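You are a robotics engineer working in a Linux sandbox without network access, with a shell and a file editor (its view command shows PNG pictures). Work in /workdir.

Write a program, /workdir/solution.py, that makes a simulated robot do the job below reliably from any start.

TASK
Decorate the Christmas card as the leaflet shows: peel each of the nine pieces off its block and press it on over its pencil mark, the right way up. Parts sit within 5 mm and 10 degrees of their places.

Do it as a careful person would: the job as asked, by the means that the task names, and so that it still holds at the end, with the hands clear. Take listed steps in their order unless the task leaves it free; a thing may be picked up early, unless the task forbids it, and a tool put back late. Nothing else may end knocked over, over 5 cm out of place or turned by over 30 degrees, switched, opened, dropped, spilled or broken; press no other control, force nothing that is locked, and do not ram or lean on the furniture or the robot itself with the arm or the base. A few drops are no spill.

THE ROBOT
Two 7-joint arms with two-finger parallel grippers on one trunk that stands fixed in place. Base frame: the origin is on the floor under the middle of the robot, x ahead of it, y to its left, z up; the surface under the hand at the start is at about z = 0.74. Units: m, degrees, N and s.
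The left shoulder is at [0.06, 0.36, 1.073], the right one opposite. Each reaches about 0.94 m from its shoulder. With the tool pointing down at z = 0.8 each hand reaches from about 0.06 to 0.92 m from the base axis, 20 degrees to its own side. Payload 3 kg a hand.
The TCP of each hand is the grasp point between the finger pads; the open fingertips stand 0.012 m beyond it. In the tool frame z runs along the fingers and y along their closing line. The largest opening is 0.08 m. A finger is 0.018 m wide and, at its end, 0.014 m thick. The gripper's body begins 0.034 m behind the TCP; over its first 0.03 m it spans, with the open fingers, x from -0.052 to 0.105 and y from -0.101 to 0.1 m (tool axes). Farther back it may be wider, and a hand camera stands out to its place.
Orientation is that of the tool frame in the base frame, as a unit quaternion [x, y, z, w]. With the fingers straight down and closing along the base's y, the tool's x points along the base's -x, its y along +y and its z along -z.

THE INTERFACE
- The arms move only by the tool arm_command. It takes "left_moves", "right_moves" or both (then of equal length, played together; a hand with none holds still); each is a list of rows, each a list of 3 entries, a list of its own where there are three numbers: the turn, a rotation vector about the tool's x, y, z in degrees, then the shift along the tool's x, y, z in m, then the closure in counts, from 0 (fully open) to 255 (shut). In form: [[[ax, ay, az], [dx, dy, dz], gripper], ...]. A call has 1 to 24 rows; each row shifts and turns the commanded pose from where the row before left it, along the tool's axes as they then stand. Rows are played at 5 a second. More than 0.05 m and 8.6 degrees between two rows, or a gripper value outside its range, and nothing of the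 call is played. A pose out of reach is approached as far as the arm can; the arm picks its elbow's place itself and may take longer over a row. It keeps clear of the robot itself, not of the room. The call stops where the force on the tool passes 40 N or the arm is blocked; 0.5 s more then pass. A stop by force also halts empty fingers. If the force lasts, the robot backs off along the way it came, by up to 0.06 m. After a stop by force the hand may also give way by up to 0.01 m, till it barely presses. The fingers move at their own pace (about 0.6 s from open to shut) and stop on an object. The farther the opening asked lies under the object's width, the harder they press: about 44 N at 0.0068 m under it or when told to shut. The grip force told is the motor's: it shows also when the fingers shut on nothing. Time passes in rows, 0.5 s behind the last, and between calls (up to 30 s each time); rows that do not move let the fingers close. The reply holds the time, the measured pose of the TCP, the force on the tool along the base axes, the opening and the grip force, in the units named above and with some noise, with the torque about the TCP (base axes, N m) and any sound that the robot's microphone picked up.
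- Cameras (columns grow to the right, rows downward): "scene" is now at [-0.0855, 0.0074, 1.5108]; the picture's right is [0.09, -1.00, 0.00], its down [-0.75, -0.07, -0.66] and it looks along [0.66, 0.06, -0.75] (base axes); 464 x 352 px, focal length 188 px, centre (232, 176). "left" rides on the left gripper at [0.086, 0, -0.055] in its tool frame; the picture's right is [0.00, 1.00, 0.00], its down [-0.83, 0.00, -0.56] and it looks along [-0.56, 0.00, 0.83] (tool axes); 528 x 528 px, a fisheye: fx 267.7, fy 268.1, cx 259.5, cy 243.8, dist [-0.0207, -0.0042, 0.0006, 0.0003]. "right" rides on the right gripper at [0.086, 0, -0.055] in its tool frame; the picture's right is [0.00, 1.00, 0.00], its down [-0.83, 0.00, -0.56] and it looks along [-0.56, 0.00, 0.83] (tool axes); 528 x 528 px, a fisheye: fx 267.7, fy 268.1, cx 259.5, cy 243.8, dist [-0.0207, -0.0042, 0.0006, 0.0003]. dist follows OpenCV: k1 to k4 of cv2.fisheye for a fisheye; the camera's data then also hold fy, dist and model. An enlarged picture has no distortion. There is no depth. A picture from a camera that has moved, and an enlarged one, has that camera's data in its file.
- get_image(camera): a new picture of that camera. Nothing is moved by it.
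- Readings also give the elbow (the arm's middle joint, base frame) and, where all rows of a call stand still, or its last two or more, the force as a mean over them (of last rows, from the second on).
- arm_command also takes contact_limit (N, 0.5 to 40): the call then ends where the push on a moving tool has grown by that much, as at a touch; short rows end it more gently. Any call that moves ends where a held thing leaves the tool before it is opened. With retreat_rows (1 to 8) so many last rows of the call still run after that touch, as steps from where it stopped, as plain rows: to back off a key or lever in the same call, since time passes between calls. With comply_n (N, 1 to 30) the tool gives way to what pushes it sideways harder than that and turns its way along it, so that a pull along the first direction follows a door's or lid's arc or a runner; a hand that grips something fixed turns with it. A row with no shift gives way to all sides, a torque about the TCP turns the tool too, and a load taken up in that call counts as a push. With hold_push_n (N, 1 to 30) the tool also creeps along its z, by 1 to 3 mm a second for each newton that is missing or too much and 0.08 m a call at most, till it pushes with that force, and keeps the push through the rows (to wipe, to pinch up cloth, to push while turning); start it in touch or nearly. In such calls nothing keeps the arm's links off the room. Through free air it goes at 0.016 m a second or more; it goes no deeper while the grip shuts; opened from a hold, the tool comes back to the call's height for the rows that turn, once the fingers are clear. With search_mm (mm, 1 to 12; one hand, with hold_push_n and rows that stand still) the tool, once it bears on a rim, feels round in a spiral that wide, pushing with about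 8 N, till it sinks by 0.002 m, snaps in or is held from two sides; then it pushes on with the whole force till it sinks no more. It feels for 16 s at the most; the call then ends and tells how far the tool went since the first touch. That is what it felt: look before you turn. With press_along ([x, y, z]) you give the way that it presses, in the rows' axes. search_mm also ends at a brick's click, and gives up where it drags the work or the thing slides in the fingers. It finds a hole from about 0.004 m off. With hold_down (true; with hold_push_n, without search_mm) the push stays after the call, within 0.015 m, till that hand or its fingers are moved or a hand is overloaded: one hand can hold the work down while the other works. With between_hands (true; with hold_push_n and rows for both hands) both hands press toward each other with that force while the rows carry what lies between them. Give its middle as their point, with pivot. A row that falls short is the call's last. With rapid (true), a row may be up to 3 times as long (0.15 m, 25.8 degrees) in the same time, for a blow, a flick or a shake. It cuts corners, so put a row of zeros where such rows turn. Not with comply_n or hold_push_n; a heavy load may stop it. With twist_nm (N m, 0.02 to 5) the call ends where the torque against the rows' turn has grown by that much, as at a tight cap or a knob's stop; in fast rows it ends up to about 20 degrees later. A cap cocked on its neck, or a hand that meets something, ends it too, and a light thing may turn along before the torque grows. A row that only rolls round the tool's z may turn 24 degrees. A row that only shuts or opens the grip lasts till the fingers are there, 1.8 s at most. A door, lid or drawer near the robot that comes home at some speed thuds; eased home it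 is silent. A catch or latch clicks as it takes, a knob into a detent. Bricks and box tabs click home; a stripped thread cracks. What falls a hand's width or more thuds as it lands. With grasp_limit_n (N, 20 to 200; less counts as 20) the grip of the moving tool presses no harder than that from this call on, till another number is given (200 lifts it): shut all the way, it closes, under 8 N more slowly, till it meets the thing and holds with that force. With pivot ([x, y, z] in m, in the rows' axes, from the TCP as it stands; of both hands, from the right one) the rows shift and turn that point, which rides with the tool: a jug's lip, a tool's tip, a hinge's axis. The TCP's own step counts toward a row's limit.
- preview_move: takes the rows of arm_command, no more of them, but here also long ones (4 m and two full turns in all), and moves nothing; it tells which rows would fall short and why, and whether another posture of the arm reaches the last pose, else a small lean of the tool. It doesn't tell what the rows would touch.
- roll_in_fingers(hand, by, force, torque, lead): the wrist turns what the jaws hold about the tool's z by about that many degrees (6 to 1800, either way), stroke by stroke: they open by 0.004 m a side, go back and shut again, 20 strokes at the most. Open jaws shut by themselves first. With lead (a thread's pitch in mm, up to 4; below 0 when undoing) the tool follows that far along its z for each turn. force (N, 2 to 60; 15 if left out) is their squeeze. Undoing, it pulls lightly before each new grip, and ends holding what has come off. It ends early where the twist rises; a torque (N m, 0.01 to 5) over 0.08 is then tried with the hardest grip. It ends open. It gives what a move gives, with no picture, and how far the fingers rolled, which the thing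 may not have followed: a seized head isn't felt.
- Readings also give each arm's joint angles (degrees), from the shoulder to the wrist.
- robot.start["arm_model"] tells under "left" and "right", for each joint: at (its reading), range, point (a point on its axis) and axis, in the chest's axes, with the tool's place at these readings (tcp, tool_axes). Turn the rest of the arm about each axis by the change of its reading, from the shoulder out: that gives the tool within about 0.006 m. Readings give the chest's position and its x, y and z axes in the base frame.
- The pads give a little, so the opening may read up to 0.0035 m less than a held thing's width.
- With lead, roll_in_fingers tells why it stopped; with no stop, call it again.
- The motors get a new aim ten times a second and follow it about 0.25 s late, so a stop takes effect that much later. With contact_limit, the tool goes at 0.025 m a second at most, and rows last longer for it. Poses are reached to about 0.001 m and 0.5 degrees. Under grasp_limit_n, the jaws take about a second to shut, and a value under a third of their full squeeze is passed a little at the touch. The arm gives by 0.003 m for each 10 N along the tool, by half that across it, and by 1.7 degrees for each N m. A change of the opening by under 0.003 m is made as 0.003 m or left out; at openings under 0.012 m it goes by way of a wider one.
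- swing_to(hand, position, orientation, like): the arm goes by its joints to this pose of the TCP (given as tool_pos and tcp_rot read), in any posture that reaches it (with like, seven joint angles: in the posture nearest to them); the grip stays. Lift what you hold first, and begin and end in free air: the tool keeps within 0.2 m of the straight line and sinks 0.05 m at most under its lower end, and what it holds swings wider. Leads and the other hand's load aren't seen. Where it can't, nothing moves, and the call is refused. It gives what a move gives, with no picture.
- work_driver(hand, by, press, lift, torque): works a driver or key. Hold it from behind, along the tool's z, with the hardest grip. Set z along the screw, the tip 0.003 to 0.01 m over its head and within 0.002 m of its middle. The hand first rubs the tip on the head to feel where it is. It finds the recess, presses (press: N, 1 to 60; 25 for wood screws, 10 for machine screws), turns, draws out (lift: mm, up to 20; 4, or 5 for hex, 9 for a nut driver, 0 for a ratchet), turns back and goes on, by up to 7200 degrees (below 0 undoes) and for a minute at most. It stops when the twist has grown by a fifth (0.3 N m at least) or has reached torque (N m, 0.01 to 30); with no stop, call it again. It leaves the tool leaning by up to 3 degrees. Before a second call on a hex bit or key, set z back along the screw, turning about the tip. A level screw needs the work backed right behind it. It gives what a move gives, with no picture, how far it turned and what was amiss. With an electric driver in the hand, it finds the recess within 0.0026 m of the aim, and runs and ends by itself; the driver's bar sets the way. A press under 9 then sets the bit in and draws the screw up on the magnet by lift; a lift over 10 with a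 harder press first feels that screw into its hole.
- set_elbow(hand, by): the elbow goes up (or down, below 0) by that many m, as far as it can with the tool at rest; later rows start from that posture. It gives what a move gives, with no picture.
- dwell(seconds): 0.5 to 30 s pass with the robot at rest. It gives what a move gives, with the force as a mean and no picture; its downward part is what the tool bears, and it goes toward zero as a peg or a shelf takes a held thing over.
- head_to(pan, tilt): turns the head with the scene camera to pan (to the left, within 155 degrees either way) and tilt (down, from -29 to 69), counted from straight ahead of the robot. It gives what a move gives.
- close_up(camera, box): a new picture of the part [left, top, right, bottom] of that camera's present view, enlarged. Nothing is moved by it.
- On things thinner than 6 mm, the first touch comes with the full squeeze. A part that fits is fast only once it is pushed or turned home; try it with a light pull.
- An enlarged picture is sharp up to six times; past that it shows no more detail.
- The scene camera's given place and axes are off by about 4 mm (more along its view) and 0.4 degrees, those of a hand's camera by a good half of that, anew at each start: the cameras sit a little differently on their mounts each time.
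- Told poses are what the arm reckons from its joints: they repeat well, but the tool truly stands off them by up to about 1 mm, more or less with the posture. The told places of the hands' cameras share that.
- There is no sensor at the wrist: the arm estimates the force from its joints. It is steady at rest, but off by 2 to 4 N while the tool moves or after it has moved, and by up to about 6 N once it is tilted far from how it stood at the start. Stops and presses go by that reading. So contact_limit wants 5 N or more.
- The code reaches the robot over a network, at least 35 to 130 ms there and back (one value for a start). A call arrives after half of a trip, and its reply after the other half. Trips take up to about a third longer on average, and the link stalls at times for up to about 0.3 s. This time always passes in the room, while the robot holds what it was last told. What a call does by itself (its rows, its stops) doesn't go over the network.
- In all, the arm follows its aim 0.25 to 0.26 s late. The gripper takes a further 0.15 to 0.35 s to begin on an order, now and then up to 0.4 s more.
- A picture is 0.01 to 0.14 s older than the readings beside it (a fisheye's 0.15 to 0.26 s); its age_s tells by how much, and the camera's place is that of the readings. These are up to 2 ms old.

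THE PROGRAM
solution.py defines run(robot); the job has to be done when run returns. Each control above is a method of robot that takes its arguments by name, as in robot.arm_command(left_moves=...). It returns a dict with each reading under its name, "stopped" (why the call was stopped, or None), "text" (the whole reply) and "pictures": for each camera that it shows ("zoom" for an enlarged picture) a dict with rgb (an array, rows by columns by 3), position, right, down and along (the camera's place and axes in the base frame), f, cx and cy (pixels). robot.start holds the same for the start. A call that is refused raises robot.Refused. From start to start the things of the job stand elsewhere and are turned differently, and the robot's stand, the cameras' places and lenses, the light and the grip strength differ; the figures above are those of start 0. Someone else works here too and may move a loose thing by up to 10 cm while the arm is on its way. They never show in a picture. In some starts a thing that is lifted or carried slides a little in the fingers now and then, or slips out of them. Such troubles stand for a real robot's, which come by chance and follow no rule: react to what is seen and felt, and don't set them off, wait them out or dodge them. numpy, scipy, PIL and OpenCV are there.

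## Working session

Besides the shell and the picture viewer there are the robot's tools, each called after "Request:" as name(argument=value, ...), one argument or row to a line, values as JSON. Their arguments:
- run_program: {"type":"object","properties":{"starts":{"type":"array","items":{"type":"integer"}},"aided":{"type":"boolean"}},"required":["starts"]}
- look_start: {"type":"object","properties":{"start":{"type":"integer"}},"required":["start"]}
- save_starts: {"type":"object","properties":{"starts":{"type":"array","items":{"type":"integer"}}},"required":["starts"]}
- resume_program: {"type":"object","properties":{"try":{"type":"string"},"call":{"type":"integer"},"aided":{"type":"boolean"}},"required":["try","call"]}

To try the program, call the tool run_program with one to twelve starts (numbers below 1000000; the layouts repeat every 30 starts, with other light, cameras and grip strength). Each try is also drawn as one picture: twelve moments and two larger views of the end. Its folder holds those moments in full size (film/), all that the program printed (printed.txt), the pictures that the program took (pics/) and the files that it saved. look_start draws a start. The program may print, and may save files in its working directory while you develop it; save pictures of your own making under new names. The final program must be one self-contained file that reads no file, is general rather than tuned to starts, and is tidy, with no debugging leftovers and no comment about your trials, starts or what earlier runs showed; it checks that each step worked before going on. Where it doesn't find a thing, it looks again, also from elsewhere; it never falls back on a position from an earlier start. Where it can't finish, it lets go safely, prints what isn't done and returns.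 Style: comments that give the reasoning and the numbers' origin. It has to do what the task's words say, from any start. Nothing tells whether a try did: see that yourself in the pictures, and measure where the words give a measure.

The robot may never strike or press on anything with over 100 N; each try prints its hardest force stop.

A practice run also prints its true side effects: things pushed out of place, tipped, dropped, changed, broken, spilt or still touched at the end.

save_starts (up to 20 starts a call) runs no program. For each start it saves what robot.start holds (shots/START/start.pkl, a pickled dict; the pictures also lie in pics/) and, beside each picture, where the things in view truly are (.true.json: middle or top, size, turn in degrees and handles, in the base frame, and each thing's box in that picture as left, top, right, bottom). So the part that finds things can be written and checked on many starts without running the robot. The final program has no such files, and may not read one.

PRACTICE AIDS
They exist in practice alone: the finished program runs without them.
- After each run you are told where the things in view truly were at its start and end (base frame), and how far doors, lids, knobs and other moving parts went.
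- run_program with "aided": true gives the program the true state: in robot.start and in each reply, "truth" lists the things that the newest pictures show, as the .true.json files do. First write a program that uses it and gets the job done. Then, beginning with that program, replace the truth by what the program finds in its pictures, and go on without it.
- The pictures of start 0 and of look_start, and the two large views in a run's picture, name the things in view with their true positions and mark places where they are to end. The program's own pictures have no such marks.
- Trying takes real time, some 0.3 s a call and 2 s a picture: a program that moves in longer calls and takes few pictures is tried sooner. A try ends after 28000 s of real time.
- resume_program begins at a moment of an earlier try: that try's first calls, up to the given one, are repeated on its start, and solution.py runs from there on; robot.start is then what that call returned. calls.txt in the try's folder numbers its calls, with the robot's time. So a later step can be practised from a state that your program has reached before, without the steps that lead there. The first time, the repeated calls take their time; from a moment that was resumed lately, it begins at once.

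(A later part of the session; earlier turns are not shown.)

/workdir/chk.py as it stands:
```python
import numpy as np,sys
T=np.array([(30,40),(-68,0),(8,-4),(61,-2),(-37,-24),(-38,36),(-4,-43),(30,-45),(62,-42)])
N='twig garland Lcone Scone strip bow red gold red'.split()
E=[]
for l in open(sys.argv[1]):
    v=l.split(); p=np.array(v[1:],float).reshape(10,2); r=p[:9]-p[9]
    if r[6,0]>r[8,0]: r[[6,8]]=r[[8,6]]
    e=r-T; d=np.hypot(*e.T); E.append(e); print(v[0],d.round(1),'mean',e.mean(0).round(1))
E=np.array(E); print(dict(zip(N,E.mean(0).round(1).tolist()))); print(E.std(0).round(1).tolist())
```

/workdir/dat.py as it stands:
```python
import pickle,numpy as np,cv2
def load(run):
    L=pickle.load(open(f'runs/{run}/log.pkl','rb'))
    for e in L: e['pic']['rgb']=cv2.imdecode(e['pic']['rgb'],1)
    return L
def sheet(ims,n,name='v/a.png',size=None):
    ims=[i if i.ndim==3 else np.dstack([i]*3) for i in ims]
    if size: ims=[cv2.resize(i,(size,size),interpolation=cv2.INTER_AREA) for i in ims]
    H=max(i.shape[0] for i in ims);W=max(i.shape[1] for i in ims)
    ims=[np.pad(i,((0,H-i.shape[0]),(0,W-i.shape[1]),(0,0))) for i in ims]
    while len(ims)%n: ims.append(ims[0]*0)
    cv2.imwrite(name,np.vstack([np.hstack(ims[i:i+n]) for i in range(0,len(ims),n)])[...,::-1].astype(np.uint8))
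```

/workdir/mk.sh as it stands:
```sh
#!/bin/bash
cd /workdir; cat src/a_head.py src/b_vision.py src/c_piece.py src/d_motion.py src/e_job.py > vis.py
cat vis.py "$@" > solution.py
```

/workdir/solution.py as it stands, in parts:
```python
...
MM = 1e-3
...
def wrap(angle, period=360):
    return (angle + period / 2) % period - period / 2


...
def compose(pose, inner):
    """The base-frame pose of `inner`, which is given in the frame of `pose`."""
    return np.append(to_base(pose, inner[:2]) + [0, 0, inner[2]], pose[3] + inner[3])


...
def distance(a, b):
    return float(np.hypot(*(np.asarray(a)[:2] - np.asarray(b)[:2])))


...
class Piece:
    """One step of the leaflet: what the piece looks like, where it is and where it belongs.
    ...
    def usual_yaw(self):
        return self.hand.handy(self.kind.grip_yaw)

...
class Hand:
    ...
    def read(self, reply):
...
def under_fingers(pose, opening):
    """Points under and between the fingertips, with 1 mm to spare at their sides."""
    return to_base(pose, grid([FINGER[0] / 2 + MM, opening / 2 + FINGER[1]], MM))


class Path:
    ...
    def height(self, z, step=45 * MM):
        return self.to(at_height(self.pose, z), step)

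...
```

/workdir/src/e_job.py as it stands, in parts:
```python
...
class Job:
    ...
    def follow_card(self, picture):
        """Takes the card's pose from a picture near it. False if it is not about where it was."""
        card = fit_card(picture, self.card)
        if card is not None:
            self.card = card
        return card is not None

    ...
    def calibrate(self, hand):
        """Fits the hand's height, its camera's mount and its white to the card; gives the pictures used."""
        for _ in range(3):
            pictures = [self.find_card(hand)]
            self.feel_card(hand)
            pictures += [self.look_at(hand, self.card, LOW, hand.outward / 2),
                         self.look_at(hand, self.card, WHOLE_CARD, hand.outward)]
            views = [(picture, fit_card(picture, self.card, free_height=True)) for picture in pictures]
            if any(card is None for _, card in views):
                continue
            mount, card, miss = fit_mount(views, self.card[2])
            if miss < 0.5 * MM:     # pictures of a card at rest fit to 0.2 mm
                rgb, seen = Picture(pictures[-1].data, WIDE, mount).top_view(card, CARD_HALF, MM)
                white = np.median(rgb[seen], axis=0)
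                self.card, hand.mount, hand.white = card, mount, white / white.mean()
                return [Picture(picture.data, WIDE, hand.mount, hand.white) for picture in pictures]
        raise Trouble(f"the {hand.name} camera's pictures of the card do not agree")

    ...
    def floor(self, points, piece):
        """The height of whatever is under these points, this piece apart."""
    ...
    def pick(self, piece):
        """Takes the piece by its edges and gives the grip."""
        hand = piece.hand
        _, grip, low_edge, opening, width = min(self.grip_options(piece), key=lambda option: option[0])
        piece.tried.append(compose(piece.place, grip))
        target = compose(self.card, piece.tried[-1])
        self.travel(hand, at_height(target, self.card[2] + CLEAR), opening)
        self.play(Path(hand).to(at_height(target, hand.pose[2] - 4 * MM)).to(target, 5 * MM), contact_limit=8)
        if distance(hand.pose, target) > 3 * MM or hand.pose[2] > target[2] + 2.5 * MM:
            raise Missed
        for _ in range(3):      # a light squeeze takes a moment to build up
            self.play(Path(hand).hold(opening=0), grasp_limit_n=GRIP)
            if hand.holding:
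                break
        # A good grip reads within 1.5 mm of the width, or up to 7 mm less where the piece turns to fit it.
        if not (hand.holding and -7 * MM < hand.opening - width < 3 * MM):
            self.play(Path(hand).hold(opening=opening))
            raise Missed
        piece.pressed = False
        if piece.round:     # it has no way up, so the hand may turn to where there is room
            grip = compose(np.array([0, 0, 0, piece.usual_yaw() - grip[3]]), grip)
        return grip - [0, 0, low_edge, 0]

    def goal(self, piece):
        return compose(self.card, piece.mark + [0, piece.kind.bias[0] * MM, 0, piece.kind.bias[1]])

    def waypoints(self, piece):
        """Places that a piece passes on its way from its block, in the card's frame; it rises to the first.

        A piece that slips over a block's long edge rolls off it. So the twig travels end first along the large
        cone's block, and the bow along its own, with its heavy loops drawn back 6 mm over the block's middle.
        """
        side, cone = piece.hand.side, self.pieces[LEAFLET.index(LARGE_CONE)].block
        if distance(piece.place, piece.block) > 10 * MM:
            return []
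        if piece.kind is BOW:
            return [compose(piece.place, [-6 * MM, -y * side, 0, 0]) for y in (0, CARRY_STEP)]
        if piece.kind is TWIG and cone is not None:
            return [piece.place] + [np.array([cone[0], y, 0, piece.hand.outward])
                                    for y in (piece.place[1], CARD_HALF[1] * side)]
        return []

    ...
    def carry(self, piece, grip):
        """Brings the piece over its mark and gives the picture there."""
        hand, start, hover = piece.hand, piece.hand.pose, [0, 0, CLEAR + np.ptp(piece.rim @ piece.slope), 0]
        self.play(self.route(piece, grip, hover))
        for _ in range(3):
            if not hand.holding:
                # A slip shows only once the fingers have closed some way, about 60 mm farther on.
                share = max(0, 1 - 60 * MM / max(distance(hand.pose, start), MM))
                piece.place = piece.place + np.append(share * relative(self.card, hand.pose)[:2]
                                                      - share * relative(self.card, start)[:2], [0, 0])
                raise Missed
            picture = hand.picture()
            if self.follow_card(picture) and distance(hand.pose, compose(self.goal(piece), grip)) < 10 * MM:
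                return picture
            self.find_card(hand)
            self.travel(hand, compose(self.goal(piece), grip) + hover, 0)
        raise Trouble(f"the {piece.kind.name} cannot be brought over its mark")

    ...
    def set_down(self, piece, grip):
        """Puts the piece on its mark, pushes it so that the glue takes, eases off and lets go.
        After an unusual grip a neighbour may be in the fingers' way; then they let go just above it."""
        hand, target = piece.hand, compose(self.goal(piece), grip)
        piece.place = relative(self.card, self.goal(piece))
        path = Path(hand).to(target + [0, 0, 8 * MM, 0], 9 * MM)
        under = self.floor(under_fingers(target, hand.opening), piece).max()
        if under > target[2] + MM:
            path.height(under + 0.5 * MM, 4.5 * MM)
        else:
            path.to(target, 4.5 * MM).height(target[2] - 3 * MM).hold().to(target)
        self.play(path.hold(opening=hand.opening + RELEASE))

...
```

View /workdir/runs/042_start1004/film.png

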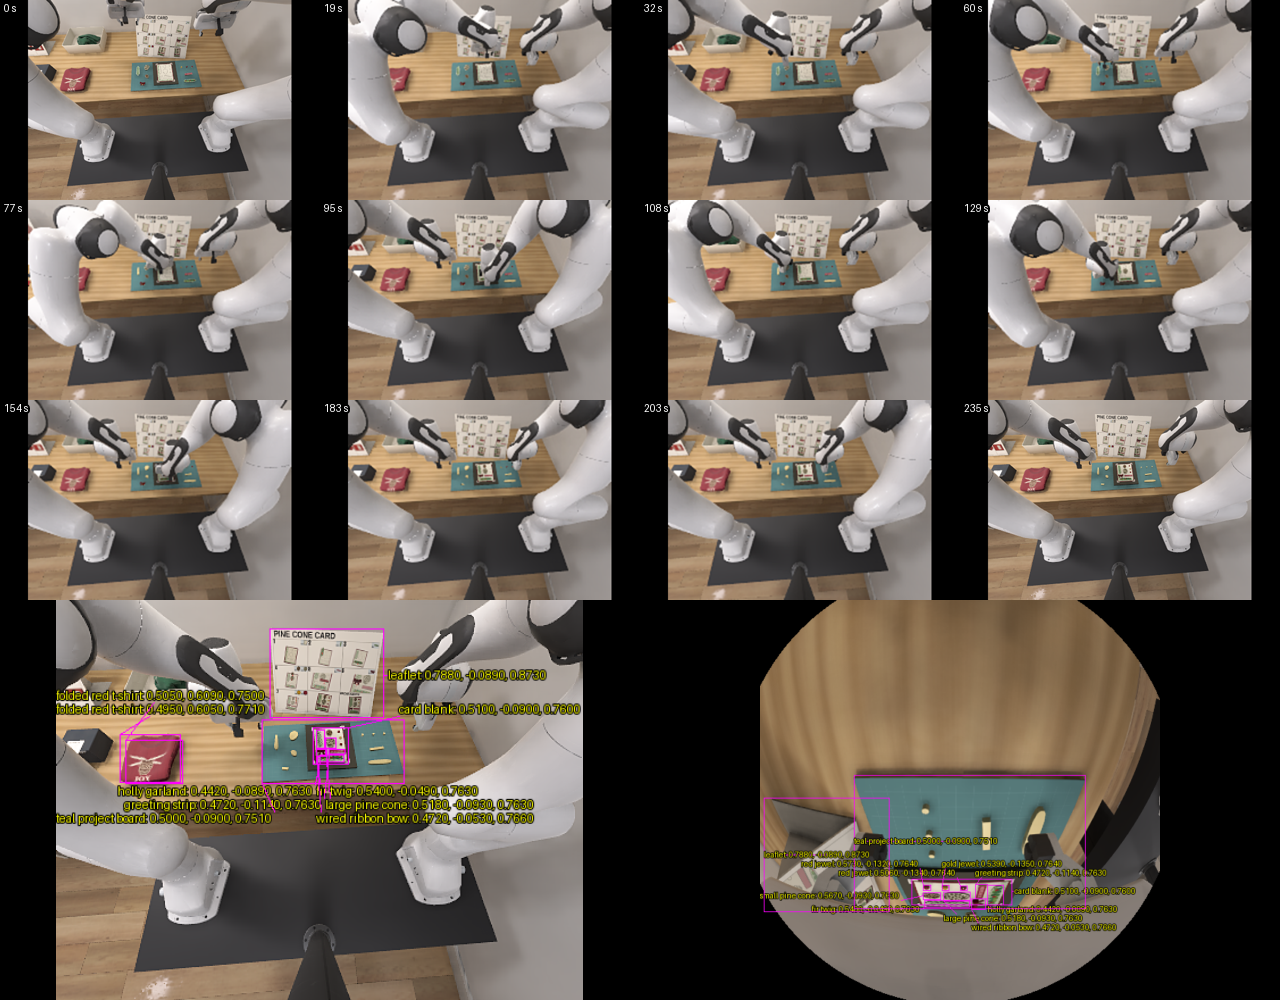

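```bash
cd /workdir && for s in 1011 1009 1004 1010; do awk '{printf "%s", ($4=="get_image"?"I":($4=="arm_command"?".":"H"))} END {print ""}' runs/042_start$s/calls.txt; done; ls runs/042_start1009/pics/*.png | xargs -n1 basename | tr '\n' ' '
```

```text
.I......I.I.I......I.I.I.I.I.I.I.I.I.I.I.I.I.I.....I..I...I.I....I..I...I.I....I..I...I.I....I..I...I.I....I..I...I.I....I..I...I.I....I..I...I.I....I..I...I.I....I..I...I.I.
.I......I.I.I......I.I.I.I.I.I.I.I.I.I.I.I.I.I......I.I....I..I...I.I....I..I...I.I....I..I...I.I....I..I...I.I....I..I...I.I....I..I...I.I....I..I...I.I....I..I...I.I....I..I...I.I.
.I......I.I.I......I.I.I.I.I.I.I.I.I.I.I.I.I.I.....I..I...I.I....I..I...I.I.....I..I...I.I....I..I...I.I....I..I...I.I.....I..I...I.I....I..I...I.I....I..I...I.I....I..I...I.I.
.I......I.I.I......I.I.I.I.I.I.I.I.I.I.I.I.I.I.....I..I...I.I....I..I...I.I....I..I...I.I....I..I...I.I....I..I...I.I....I..I...I.I....I..I...I.I....I..I...I.I.....I..I...I.I.
000_left.png 000_right.png 000_scene.png 002_right.png 011_right.png 013_right.png 016_left.png 024_left.png 027_left.png 029_left.png 031_right.png 034_right.png 036_right.png 038_right.png 040_right.png 043_right.png 045_left.png 048_left.png 050_left.png 052_left.png 054_left.png 063_left.png 066_left.png 072_left.png 075_left.png 080_left.png 083_right.png 089_right.png 092_right.png 097_right.png 100_left.png 106_left.png 109_left.png 114_left.png 116_left.png 122_left.png 126_left.png 130_left.png 132_right.png 138_right.png 142_right.png 146_right.png 148_left.png 154_left.png 157_left.png 162_left.png 164_right.png 170_right.png 173_right.png 177_right.png 179_right.png 185_right.png 188_right.png 193_right.png 195_right.png 200_right.png 204_right.png 208_right.png 210_right.png 
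```

```bash
cd /workdir && python - <<'EOF'
from dat import *
d='runs/042_start1009/pics/'
sheet([cv2.imread(d+n+'.png')[...,::-1] for n in ('054_left','063_left','066_left','072_left','075_left','210_right')],3)
EOF
sed -n 50,66p runs/042_start1009/calls.txt
```

```text
50 75.2 s arm_command
51 77.2 s arm_command
52 78.7 s arm_command
53 78.8 s get_image
54 83.1 s arm_command
55 83.2 s get_image
56 85.3 s arm_command
57 86.7 s arm_command
58 88.0 s arm_command
59 90.7 s arm_command
60 90.8 s get_image
61 93.3 s arm_command
62 95.2 s arm_command
63 95.3 s get_image
64 97.0 s arm_command
65 98.8 s arm_command
66 100.2 s arm_command
```

View /workdir/v/a.png

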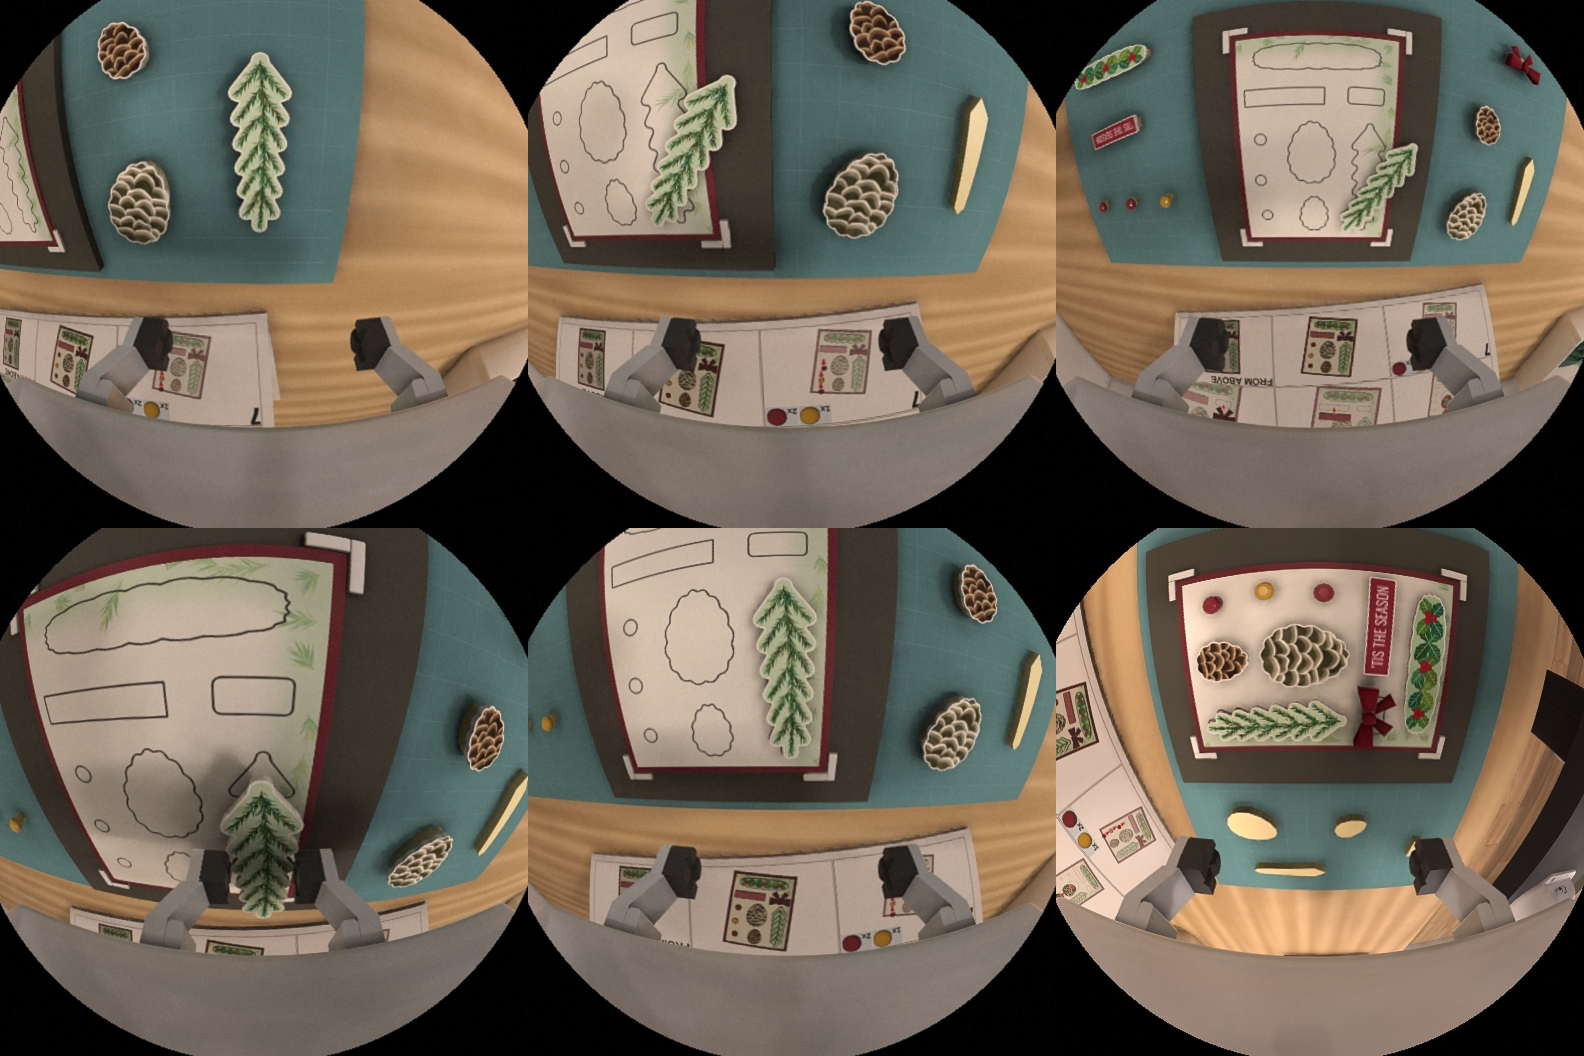

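Request:
run_program(
  starts=[1012,1013,1014,1015,1016,1017,1018,1019,1020],
)

```text
start 1012: the program ran to its end; ended at 260 s after 181 calls; force stops 0; side effects: none; picture: runs/043_start1012/film.png
truly, at the start (base frame, m): fir twig middle [0.49, 0.225, 0.761], turned -90.0 degrees; holly garland middle [0.365, -0.175, 0.761], turned -90.0 degrees; large pine cone middle [0.52, 0.155, 0.761], turned -110.0 degrees; small pine cone middle [0.43, 0.155, 0.761], turned -65.0 degrees; greeting strip middle [0.43, -0.175, 0.761], turned -84.0 degrees; wired ribbon bow middle [0.36, 0.19, 0.764], turned -100.0 degrees; red jewel middle [0.505, -0.175, 0.762], turned -90.0 degrees; gold jewel middle [0.505, -0.13, 0.762], turned -90.0 degrees; red jewel middle [0.505, -0.22, 0.762], turned -90.0 degrees; leaflet middle [0.739, 0.048, 0.873], turned -89.0 degrees; card blank middle [0.46, 0.01, 0.76], turned -90.0 degrees; teal project board middle [0.45, 0.01, 0.751], turned -90.0 degrees
truly, at the end (base frame, m): fir twig middle [0.495, 0.05, 0.763], turned -89.0 degrees; holly garland middle [0.395, 0.011, 0.763], turned -90.0 degrees; large pine cone middle [0.47, 0.007, 0.763], turned -90.0 degrees; small pine cone middle [0.523, 0.006, 0.763], turned -90.0 degrees; greeting strip middle [0.425, -0.014, 0.763], turned -91.0 degrees; wired ribbon bow middle [0.424, 0.047, 0.766], turned -89.0 degrees; red jewel middle [0.525, -0.033, 0.764], turned -89.0 degrees; gold jewel middle [0.494, -0.036, 0.764], turned -90.0 degrees; red jewel middle [0.459, -0.034, 0.764], turned -90.0 degrees; card blank middle [0.462, 0.01, 0.76], turned -90.0 degrees; teal project board middle [0.452, 0.01, 0.751], turned -90.0 degrees; leaflet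 middle [0.739, 0.048, 0.873], turned -89.0 degrees; folded red t-shirt middle [0.445, 0.705, 0.771], turned -89.0 degrees; folded red t-shirt middle [0.455, 0.71, 0.75], turned -91.0 degrees
All nine pieces are on their marks.

start 1013: the program ran to its end; ended at 241 s after 174 calls; force stops 0; side effects: none; picture: runs/043_start1013/film.png
truly, at the start (base frame, m): fir twig middle [0.59, 0.175, 0.761], turned -90.0 degrees; holly garland middle [0.465, -0.225, 0.761], turned -90.0 degrees; large pine cone middle [0.62, 0.105, 0.761], turned -110.0 degrees; small pine cone middle [0.53, 0.105, 0.761], turned -65.0 degrees; greeting strip middle [0.53, -0.225, 0.761], turned -84.0 degrees; wired ribbon bow middle [0.46, 0.14, 0.764], turned -100.0 degrees; red jewel middle [0.605, -0.225, 0.762], turned -90.0 degrees; gold jewel middle [0.605, -0.18, 0.762], turned -90.0 degrees; red jewel middle [0.605, -0.27, 0.762], turned -90.0 degrees; card blank middle [0.56, -0.04, 0.76], turned -90.0 degrees; teal project board middle [0.55, -0.04, 0.751], turned -90.0 degrees; leaflet middle [0.83, -0.023, 0.873], turned -97.0 degrees
truly, at the end (base frame, m): fir twig middle [0.59, 0.003, 0.763], turned -88.0 degrees; holly garland middle [0.49, -0.039, 0.763], turned -90.0 degrees; large pine cone middle [0.568, -0.042, 0.763], turned -89.0 degrees; small pine cone middle [0.621, -0.042, 0.763], turned -91.0 degrees; greeting strip middle [0.522, -0.063, 0.763], turned -91.0 degrees; wired ribbon bow middle [0.521, -0.003, 0.766], turned -90.0 degrees; red jewel middle [0.555, -0.083, 0.764], turned -90.0 degrees; gold jewel middle [0.589, -0.085, 0.764], turned -91.0 degrees; red jewel middle [0.622, -0.082, 0.764], turned -91.0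 degrees; card blank middle [0.56, -0.039, 0.76], turned -90.0 degrees; teal project board middle [0.55, -0.039, 0.751], turned -90.0 degrees; leaflet middle [0.83, -0.023, 0.873], turned -97.0 degrees; folded red t-shirt middle [0.545, 0.656, 0.771], turned -89.0 degrees; folded red t-shirt middle [0.555, 0.66, 0.75], turned -91.0 degrees
All nine pieces are on their marks.

start 1014: the program ran to its end; ended at 254 s after 174 calls; force stops 0; side effects: none; picture: runs/043_start1014/film.png
truly, at the start (base frame, m): fir twig middle [0.49, 0.275, 0.761], turned -90.0 degrees; holly garland middle [0.365, -0.125, 0.761], turned -90.0 degrees; large pine cone middle [0.52, 0.205, 0.761], turned -110.0 degrees; small pine cone middle [0.43, 0.205, 0.761], turned -65.0 degrees; greeting strip middle [0.43, -0.125, 0.761], turned -84.0 degrees; wired ribbon bow middle [0.36, 0.24, 0.764], turned -100.0 degrees; red jewel middle [0.505, -0.125, 0.762], turned -90.0 degrees; gold jewel middle [0.505, -0.08, 0.762], turned -90.0 degrees; red jewel middle [0.505, -0.17, 0.762], turned -90.0 degrees; leaflet middle [0.749, 0.111, 0.873], turned -84.0 degrees; card blank middle [0.46, 0.06, 0.76], turned -90.0 degrees; teal project board middle [0.45, 0.06, 0.751], turned -90.0 degrees
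truly, at the end (base frame, m): fir twig middle [0.49, 0.102, 0.763], turned -88.0 degrees; holly garland middle [0.392, 0.06, 0.763], turned -90.0 degrees; large pine cone middle [0.468, 0.056, 0.763], turned -89.0 degrees; small pine cone middle [0.522, 0.057, 0.763], turned -91.0 degrees; greeting strip middle [0.423, 0.037, 0.763], turned -90.0 degrees; wired ribbon bow middle [0.422, 0.096, 0.766], turned -92.0 degrees; red jewel middle [0.456, 0.016, 0.764], turned -90.0 degrees; gold jewel middle [0.49, 0.017, 0.764], turned -90.0 degrees; red jewel middle [0.522, 0.017, 0.764], turned -90.0 degrees; card blank middle [0.46, 0.06, 0.76], turned -90.0 degrees; teal project board middle [0.45, 0.06, 0.751], turned -90.0 degrees; leaflet middle [0.749, 0.111, 0.873], turned -84.0 degrees; folded red t-shirt middle [0.445, 0.755, 0.771], turned -89.0 degrees; folded red t-shirt middle [0.455, 0.759, 0.75], turned -91.0 degrees
All nine pieces are on their marks.

start 1015: the program ran to its end; ended at 241 s after 176 calls; force stops 0; side effects: none; picture: runs/043_start1015/film.png
truly, at the start (base frame, m): fir twig middle [0.64, 0.225, 0.761], turned -90.0 degrees; holly garland middle [0.515, -0.175, 0.761], turned -90.0 degrees; large pine cone middle [0.67, 0.155, 0.761], turned -110.0 degrees; small pine cone middle [0.58, 0.155, 0.761], turned -65.0 degrees; greeting strip middle [0.58, -0.175, 0.761], turned -84.0 degrees; wired ribbon bow middle [0.51, 0.19, 0.764], turned -100.0 degrees; red jewel middle [0.655, -0.175, 0.762], turned -90.0 degrees; gold jewel middle [0.655, -0.13, 0.762], turned -90.0 degrees; red jewel middle [0.655, -0.22, 0.762], turned -90.0 degrees; card blank middle [0.61, 0.01, 0.76], turned -90.0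 degrees; teal project board middle [0.6, 0.01, 0.751], turned -90.0 degrees; leaflet middle [0.89, -0.016, 0.873], turned -95.0 degrees
truly, at the end (base frame, m): fir twig middle [0.639, 0.051, 0.763], turned -88.0 degrees; holly garland middle [0.542, 0.009, 0.763], turned -91.0 degrees; large pine cone middle [0.618, 0.006, 0.763], turned -90.0 degrees; small pine cone middle [0.67, 0.007, 0.763], turned -91.0 degrees; greeting strip middle [0.574, -0.014, 0.763], turned -90.0 degrees; wired ribbon bow middle [0.572, 0.047, 0.766], turned -88.0 degrees; red jewel middle [0.606, -0.034, 0.764], turned -91.0 degrees; gold jewel middle [0.641, -0.035, 0.764], turned -91.0 degrees; red jewel middle [0.671, -0.032, 0.764], turned -90.0 degrees; card blank middle [0.61, 0.01, 0.76], turned -90.0 degrees; teal project board middle [0.6, 0.01, 0.751], turned -90.0 degrees; leaflet middle [0.89, -0.016, 0.873], turned -95.0 degrees; folded red t-shirt middle [0.595, 0.705, 0.771], turned -89.0 degrees; folded red t-shirt middle [0.605, 0.709, 0.75], turned -91.0 degrees
All nine pieces are on their marks.

start 1016: the program ran to its end; ended at 237 s after 176 calls; force stops 0; side effects: none; picture: runs/043_start1016/film.png
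truly, at the start (base frame, m): fir twig middle [0.59, 0.275, 0.761], turned -90.0 degrees; holly garland middle [0.465, -0.125, 0.761], turned -90.0 degrees; large pine cone middle [0.62, 0.205, 0.761], turned -110.0 degrees; small pine cone middle [0.53, 0.205, 0.761], turned -65.0 degrees; greeting strip middle [0.53, -0.125, 0.761], turned -84.0 degrees; wired ribbon bow middle [0.46, 0.24, 0.764], turned -100.0 degrees; red jewel middle [0.605, -0.125, 0.762], turned -90.0 degrees; gold jewel middle [0.605, -0.08, 0.762], turned -90.0 degrees; red jewel middle [0.605, -0.17, 0.762], turned -90.0 degrees; card blank middle [0.56, 0.06, 0.76], turned -90.0 degrees; teal project board middle [0.55, 0.06, 0.751], turned -90.0 degrees; leaflet middle [0.839, 0.02, 0.873], turned -88.0 degrees
truly, at the end (base frame, m): fir twig middle [0.591, 0.102, 0.763], turned -88.0 degrees; holly garland middle [0.492, 0.062, 0.763], turned -90.0 degrees; large pine cone middle [0.568, 0.058, 0.763], turned -89.0 degrees; small pine cone middle [0.622, 0.057, 0.763], turned -90.0 degrees; greeting strip middle [0.524, 0.038, 0.763], turned -90.0 degrees; wired ribbon bow middle [0.522, 0.099, 0.766], turned -89.0 degrees; red jewel middle [0.557, 0.019, 0.764], turned -91.0 degrees; gold jewel middle [0.59, 0.017, 0.764], turned -90.0 degrees; red jewel middle [0.622, 0.018, 0.764], turned -89.0 degrees; card blank middle [0.56, 0.061, 0.76], turned -90.0 degrees; teal project board middle [0.55, 0.061, 0.751], turned -90.0 degrees; leaflet middle [0.839, 0.02, 0.873], turned -88.0 degrees; folded red t-shirt middle [0.545, 0.755, 0.771], turned -89.0 degrees; folded red t-shirt middle [0.555, 0.759, 0.75], turned -91.0 degrees
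All nine pieces are on their marks.

start 1017: the program ran to its end; ended at 265 s after 191 calls; force stops 0; side effects: none; picture: runs/043_start1017/film.png
truly, at the start (base frame, m): fir twig middle [0.64, 0.175, 0.761], turned -90.0 degrees; holly garland middle [0.515, -0.225, 0.761], turned -90.0 degrees; large pine cone middle [0.67, 0.105, 0.761], turned -110.0 degrees; small pine cone middle [0.58, 0.105, 0.761], turned -65.0 degrees; greeting strip middle [0.58, -0.225, 0.761], turned -84.0 degrees; wired ribbon bow middle [0.51, 0.14, 0.764], turned -100.0 degrees; red jewel middle [0.655, -0.225, 0.762], turned -90.0 degrees; gold jewel middle [0.655, -0.18, 0.762], turned -90.0 degrees; red jewel middle [0.655, -0.27, 0.762], turned -90.0 degrees; card blank middle [0.61, -0.04, 0.76], turned -90.0 degrees; teal project board middle [0.6, -0.04, 0.751], turned -90.0 degrees; leaflet middle [0.896, -0.025, 0.873], turned -96.0 degrees
truly, at the end (base frame, m): fir twig middle [0.642, 0.002, 0.763], turned -87.0 degrees; holly garland middle [0.543, -0.039, 0.763], turned -89.0 degrees; large pine cone middle [0.619, -0.044, 0.763], turned -90.0 degrees; small pine cone middle [0.672, -0.044, 0.763], turned -91.0 degrees; greeting strip middle [0.575, -0.063, 0.763], turned -90.0 degrees; wired ribbon bow middle [0.573, -0.003, 0.766], turned -90.0 degrees; red jewel middle [0.608, -0.082, 0.764], turned -90.0 degrees; gold jewel middle [0.642, -0.086, 0.764], turned -90.0 degrees; red jewel middle [0.675, -0.081, 0.764], turned -75.0 degrees; card blank middle [0.611, -0.039, 0.76], turned -90.0 degrees; teal project board middle [0.601, -0.04, 0.751], turned -90.0 degrees; leaflet middle [0.896, -0.025, 0.873], turned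 -96.0 degrees; folded red t-shirt middle [0.595, 0.656, 0.771], turned -89.0 degrees; folded red t-shirt middle [0.605, 0.66, 0.75], turned -91.0 degrees
All nine pieces are on their marks.

start 1018: the program ran to its end; ended at 282 s after 188 calls; force stops 0; side effects: none; picture: runs/043_start1018/film.png
truly, at the start (base frame, m): fir twig middle [0.49, 0.225, 0.761], turned -90.0 degrees; holly garland middle [0.365, -0.175, 0.761], turned -90.0 degrees; large pine cone middle [0.52, 0.155, 0.761], turned -110.0 degrees; small pine cone middle [0.43, 0.155, 0.761], turned -65.0 degrees; greeting strip middle [0.43, -0.175, 0.761], turned -84.0 degrees; wired ribbon bow middle [0.36, 0.19, 0.764], turned -100.0 degrees; red jewel middle [0.505, -0.175, 0.762], turned -90.0 degrees; gold jewel middle [0.505, -0.13, 0.762], turned -90.0 degrees; red jewel middle [0.505, -0.22, 0.762], turned -90.0 degrees; leaflet middle [0.713, -0.013, 0.873], turned -93.0 degrees; card blank middle [0.46, 0.01, 0.76], turned -90.0 degrees; teal project board middle [0.45, 0.01, 0.751], turned -90.0 degrees
truly, at the end (base frame, m): fir twig middle [0.491, 0.051, 0.763], turned -88.0 degrees; holly garland middle [0.393, 0.01, 0.763], turned -91.0 degrees; large pine cone middle [0.468, 0.005, 0.763], turned -89.0 degrees; small pine cone middle [0.519, 0.006, 0.763], turned -92.0 degrees; greeting strip middle [0.424, -0.014, 0.763], turned -90.0 degrees; wired ribbon bow middle [0.422, 0.045, 0.766], turned -92.0 degrees; red jewel middle [0.455, -0.035, 0.764], turned -91.0 degrees; gold jewel middle [0.489, -0.038, 0.764], turned -90.0 degrees; red jewel middle [0.521, -0.033, 0.764], turned -91.0 degrees; card blank middle [0.46, 0.01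, 0.76], turned -90.0 degrees; teal project board middle [0.449, 0.01, 0.751], turned -90.0 degrees; leaflet middle [0.713, -0.013, 0.873], turned -93.0 degrees; folded red t-shirt middle [0.445, 0.705, 0.771], turned -89.0 degrees; folded red t-shirt middle [0.455, 0.71, 0.75], turned -91.0 degrees
All nine pieces are on their marks.

start 1019: the program ran to its end; ended at 245 s after 174 calls; force stops 0; side effects: none; picture: runs/043_start1019/film.png
truly, at the start (base frame, m): fir twig middle [0.54, 0.275, 0.761], turned -90.0 degrees; holly garland middle [0.415, -0.125, 0.761], turned -90.0 degrees; large pine cone middle [0.57, 0.205, 0.761], turned -110.0 degrees; small pine cone middle [0.48, 0.205, 0.761], turned -65.0 degrees; greeting strip middle [0.48, -0.125, 0.761], turned -84.0 degrees; wired ribbon bow middle [0.41, 0.24, 0.764], turned -100.0 degrees; red jewel middle [0.555, -0.125, 0.762], turned -90.0 degrees; gold jewel middle [0.555, -0.08, 0.762], turned -90.0 degrees; red jewel middle [0.555, -0.17, 0.762], turned -90.0 degrees; leaflet middle [0.79, 0.107, 0.873], turned -94.0 degrees; card blank middle [0.51, 0.06, 0.76], turned -90.0 degrees; teal project board middle [0.5, 0.06, 0.751], turned -90.0 degrees
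truly, at the end (base frame, m): fir twig middle [0.538, 0.101, 0.763], turned -88.0 degrees; holly garland middle [0.443, 0.061, 0.763], turned -90.0 degrees; large pine cone middle [0.516, 0.055, 0.763], turned -90.0 degrees; small pine cone middle [0.571, 0.057, 0.763], turned -92.0 degrees; greeting strip middle [0.47, 0.036, 0.763], turned -91.0 degrees; wired ribbon bow middle [0.472, 0.097, 0.766], turned -90.0 degrees; red jewel middle [0.504, 0.016, 0.764], turned -90.0 degrees; gold jewel middle [0.538, 0.013, 0.764], turned -91.0 degrees; red jewel middle [0.569, 0.018, 0.764], turned -90.0 degrees; card blank middle [0.509, 0.061, 0.76], turned -90.0 degrees; teal project board middle [0.498, 0.061, 0.751], turned -90.0 degrees; leaflet middle [0.79, 0.107, 0.873], turned -94.0 degrees; folded red t-shirt middle [0.495, 0.755, 0.771], turned -89.0 degrees; folded red t-shirt middle [0.505, 0.759, 0.75], turned -91.0 degrees
All nine pieces are on their marks.

start 1020: the program ran to its end; ended at 239 s after 175 calls; force stops 0; side effects: none; picture: runs/043_start1020/film.png
truly, at the start (base frame, m): fir twig middle [0.64, 0.225, 0.761], turned -90.0 degrees; holly garland middle [0.515, -0.175, 0.761], turned -90.0 degrees; large pine cone middle [0.67, 0.155, 0.761], turned -110.0 degrees; small pine cone middle [0.58, 0.155, 0.761], turned -65.0 degrees; greeting strip middle [0.58, -0.175, 0.761], turned -84.0 degrees; wired ribbon bow middle [0.51, 0.19, 0.764], turned -100.0 degrees; red jewel middle [0.655, -0.175, 0.762], turned -90.0 degrees; gold jewel middle [0.655, -0.13, 0.762], turned -90.0 degrees; red jewel middle [0.655, -0.22, 0.762], turned -90.0 degrees; card blank middle [0.61, 0.01, 0.76], turned -90.0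 degrees; teal project board middle [0.6, 0.01, 0.751], turned -90.0 degrees; leaflet middle [0.904, 0.024, 0.873], turned -78.0 degrees
truly, at the end (base frame, m): fir twig middle [0.641, 0.051, 0.763], turned -88.0 degrees; holly garland middle [0.542, 0.01, 0.763], turned -90.0 degrees; large pine cone middle [0.618, 0.006, 0.763], turned -90.0 degrees; small pine cone middle [0.672, 0.007, 0.763], turned -89.0 degrees; greeting strip middle [0.573, -0.013, 0.763], turned -90.0 degrees; wired ribbon bow middle [0.571, 0.046, 0.766], turned -93.0 degrees; red jewel middle [0.606, -0.034, 0.764], turned -91.0 degrees; gold jewel middle [0.64, -0.035, 0.764], turned -90.0 degrees; red jewel middle [0.674, -0.033, 0.764], turned -90.0 degrees; card blank middle [0.61, 0.011, 0.76], turned -90.0 degrees; teal project board middle [0.6, 0.01, 0.751], turned -90.0 degrees; leaflet middle [0.904, 0.024, 0.873], turned -78.0 degrees; folded red t-shirt middle [0.595, 0.705, 0.771], turned -89.0 degrees; folded red t-shirt middle [0.605, 0.709, 0.75], turned -91.0 degrees
All nine pieces are on their marks.
```

```bash
cd /workdir && cat > e043.txt <<'EOF'
1012 495 50 395 11 470 7 523 6 425 -14 424 47 525 -33 494 -36 459 -34 462 10
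1013 590 3 490 -39 568 -42 621 -42 522 -63 521 -3 555 -83 589 -85 622 -82 560 -39
1014 490 102 392 60 468 56 522 57 423 37 422 96 456 16 490 17 522 17 460 60
1015 639 51 542 9 618 6 670 7 574 -14 572 47 606 -34 641 -35 671 -32 610 10
1016 591 102 492 62 568 58 622 57 524 38 522 99 557 19 590 17 622 18 560 61
1017 642 2 543 -39 619 -44 672 -44 575 -63 573 -3 608 -82 642 -86 675 -81 611 -39
1018 491 51 393 10 468 5 519 6 424 -14 422 45 455 -35 489 -38 521 -33 460 10
1019 538 101 443 61 516 55 571 57 470 36 472 97 504 16 538 13 569 18 509 61
1020 641 51 542 10 618 6 672 7 573 -13 571 46 606 -34 640 -35 674 -33 610 11
EOF
python chk.py e043.txt | head -9;  for s in 1013 1012 1015 1016 1017 1018 1020; do awk '{printf "%s", ($4=="get_image"?"I":($4=="arm_command"?".":"H"))} END {print ""}' runs/043_start$s/calls.txt; done
```

```text
1012 [3.  1.4 1.  2.  0.  1.  1.4 2.2 1.4] mean [ 0.9 -0.2]
1013 [2.  2.  1.  1.  1.  1.  1.4 1.4 1. ] mean [-0.7 -0.1]
1014 [2.  0.  0.  1.4 1.  0.  1.  2.  1. ] mean [0.1 0.2]
1015 [1.4 1.  0.  1.4 1.  1.  1.  1.  1. ] mean [-0.1 -0.1]
1016 [1.4 1.  1.  2.2 1.4 2.  1.4 1.  1. ] mean [0.4 0.6]
1017 [1.4 0.  1.  3.  1.  0.  1.  2.2 2. ] mean [ 0.7 -0.6]
1018 [1.4 1.  1.  2.8 1.  1.  2.2 3.2 1.4] mean [-0.2 -1. ]
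1019 [1.  2.  2.2 2.2 2.2 1.  2.2 3.2 2.2] mean [-0.4 -1.2]
1020 [1.  1.  1.  2.2 0.  1.4 2.  1.  2.8] mean [ 0.3 -1.1]
.I......I.I.I......I.I.I.I.I.I.I.I.I.I.I.I.I.I.....I..I...I.I....I..I...I.I....I..I...I.I....I..I...I.I....I..I...I.I....I..I...I.I....I..I...I.I....I..I...I.I....I..I...I.I.
.I......I.I.I......I.I.I.I.I.I.I.I.I.I.I.I.I.I.....I.I....I..I...I.I....I..I...I.I....I..I...I.I....I..I...I.I....I..I...I.I....I..I...I.I....I..I...I.I....I..I...I.I....I..I...I.I.
.I........I.I.I......I.I.I.I.I.I.I.I.I.I.I.I.I.I.....I..I...I.I....I..I...I.I....I..I...I.I....I..I...I.I....I..I...I.I....I..I...I.I....I..I...I.I....I..I...I.I....I..I...I.I.
.I......I.I.I......I.I.I.I.I.I.I.I.I.I.I.I.I.I.....I..I...I.I....I..I...I.I....I..I...I.I....I..I...I.I....I..I...I.I....I..I...I.I....I..I...I.I....I..I...I.I.I....I..I...I.I.
.I......I.I.I......I.I.I.I.I.I.I.I.I.I.I.I.I.I.....I..I...I.I....I..I...I.I....I..I...I.I....I..I....I.I....I..I...I.I....I..I...I.I.....I.I.....I.I....I..I...I.I....I..I...I.I....I..I...I.I.
.I......I.I.I......I.I.I.I.I.I.I.I.I.I.I.I.I.I......I.I.I.I.I....I..I...I.I....I..I...I.I....I..I...I.I....I..I...I.I....I..I...I.I....I..I...I.I....I..I...I.I....I..I...I.I....I..I...I.I.
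.I......I.I.I......I.I.I.I.I.I.I.I.I.I.I.I.I.I.....I..I...I.I....I..I...I.I....I..I...I.I.....I..I...I.I....I..I...I.I....I..I...I.I....I..I...I.I....I..I...I.I....I..I...I.I.
```

```bash
cd /workdir && python - <<'EOF'
from dat import *
import glob
def pics(s): return [f for f in sorted(glob.glob(f'runs/043_start{s}/pics/*.png')) if '/000_' not in f]
def idx(s):
    return pics(s)
ims=[]
for s,ii in ((1012,(17,18)),(1016,(49,50)),(1017,(41,42,43,44)),(1018,(17,18,19,20,21,22))):
    P=pics(s)
    for i in ii:
        im=cv2.imread(P[i]); im=cv2.resize(im[:400,14:514],(380,304),interpolation=cv2.INTER_AREA); cv2.putText(im,f'{s} {P[i][-13:-4].strip("/")}',(4,296),0,0.6,(0,255,255),2); ims.append(im[...,::-1])
sheet(ims,4)
EOF
```

```text
(no output)
```

View /workdir/v/a.png

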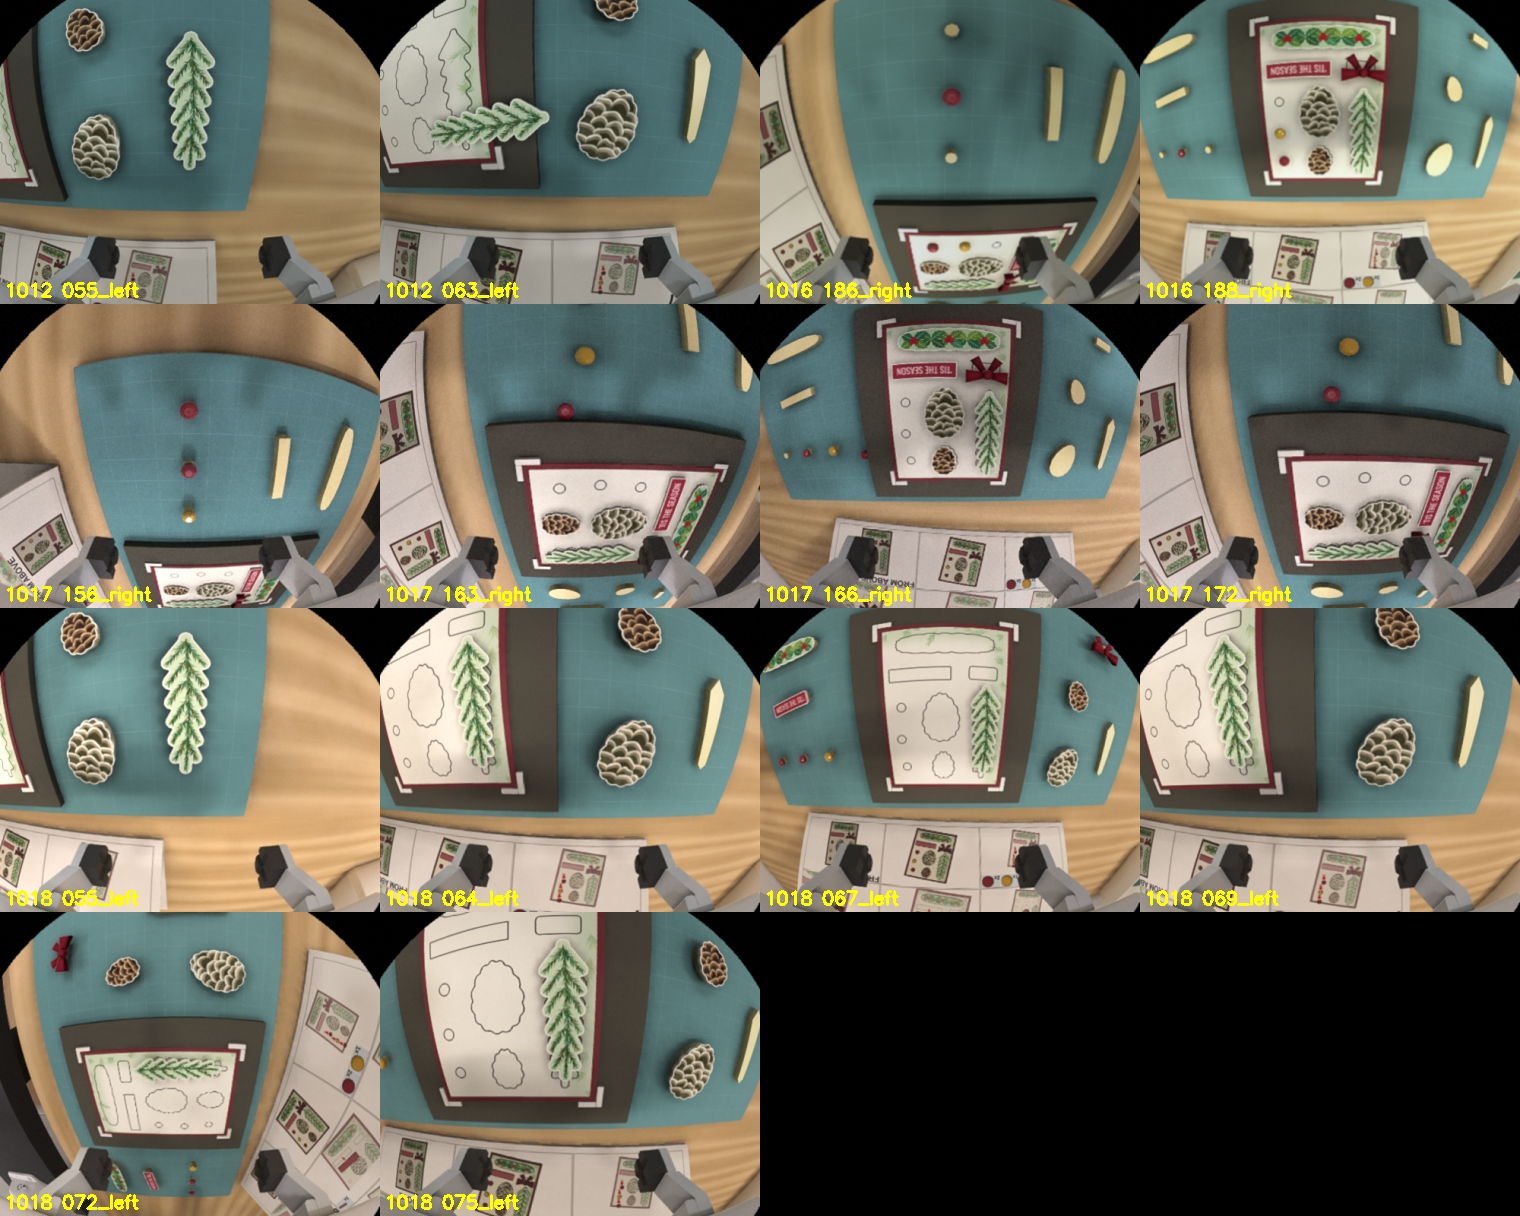

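```bash
cd /workdir && cp -r src src_v4 && python - <<'EOF'
def sub(p,a,b):
    s=open(p).read(); assert s.count(a)==1,(p,a,s.count(a)); open(p,'w').write(s.replace(a,b))
p='src/e_job.py'
sub(p,'''        if piece.round:     # it has no way up, so the hand may turn to where there is room
            grip = compose(np.array([0, 0, 0, piece.usual_yaw() - grip[3]]), grip)
        return grip - [0, 0, low_edge, 0]
''','''        grip = grip - [0, 0, low_edge, 0]
        if piece.round and self.in_the_way(piece, grip):    # it has no way up, so the hand may turn for room
            grip = compose(np.array([0, 0, 0, piece.usual_yaw() - grip[3]]), grip)
        return grip
''')
sub(p,'''    def waypoints(self, piece):
''','''    def in_the_way(self, piece, grip):
        """How far a neighbour keeps the fingertips over their place at the mark; 0 up to a millimetre."""
        target = compose(self.goal(piece), grip)
        over = self.floor(under_fingers(target, piece.hand.opening), piece).max() - target[2]
        return over if over > MM else 0

    def waypoints(self, piece):
''')
sub(p,'''        under = self.floor(under_fingers(target, hand.opening), piece).max()
        if under > target[2] + MM:
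            path.height(under + 0.5 * MM, 4.5 * MM)
''','''        over = self.in_the_way(piece, grip)
        if over:
            path.height(target[2] + over + 0.5 * MM, 4.5 * MM)
''')
sub(p,'''        for _ in range(3):
            if not hand.holding:
                # A slip''','''        for just_found in (False, True, True):
            if not hand.holding:
                # A slip''')
sub(p,'''            if self.follow_card(picture) and distance(hand.pose, compose(self.goal(piece), grip)) < 10 * MM:
''','''            card_known = self.follow_card(picture) or just_found
            if card_known and distance(hand.pose, compose(self.goal(piece), grip)) < 10 * MM:
''')
EOF
cat > exp_yaw.py <<'EOF'

# ---------------- experiment: jewels are taken at unusual yaws
_holds=Piece.holds; _rng=np.random.default_rng()
def _h(self):
    want=_rng.choice([-135,-120,-105,-75,-60,-45,-30,-15,15,30])
    for g,c,w,price in _holds(self):
        yield g,c,w,price+(5 if self.round and not self.tried and abs(wrap(g[3]-90-want,180))>1 else 0)
Piece.holds=_h
EOF
./mk.sh dev.py exp_yaw.py; python -c "import ast;ast.parse(open('solution.py').read())"
```

```text
(no output)
```

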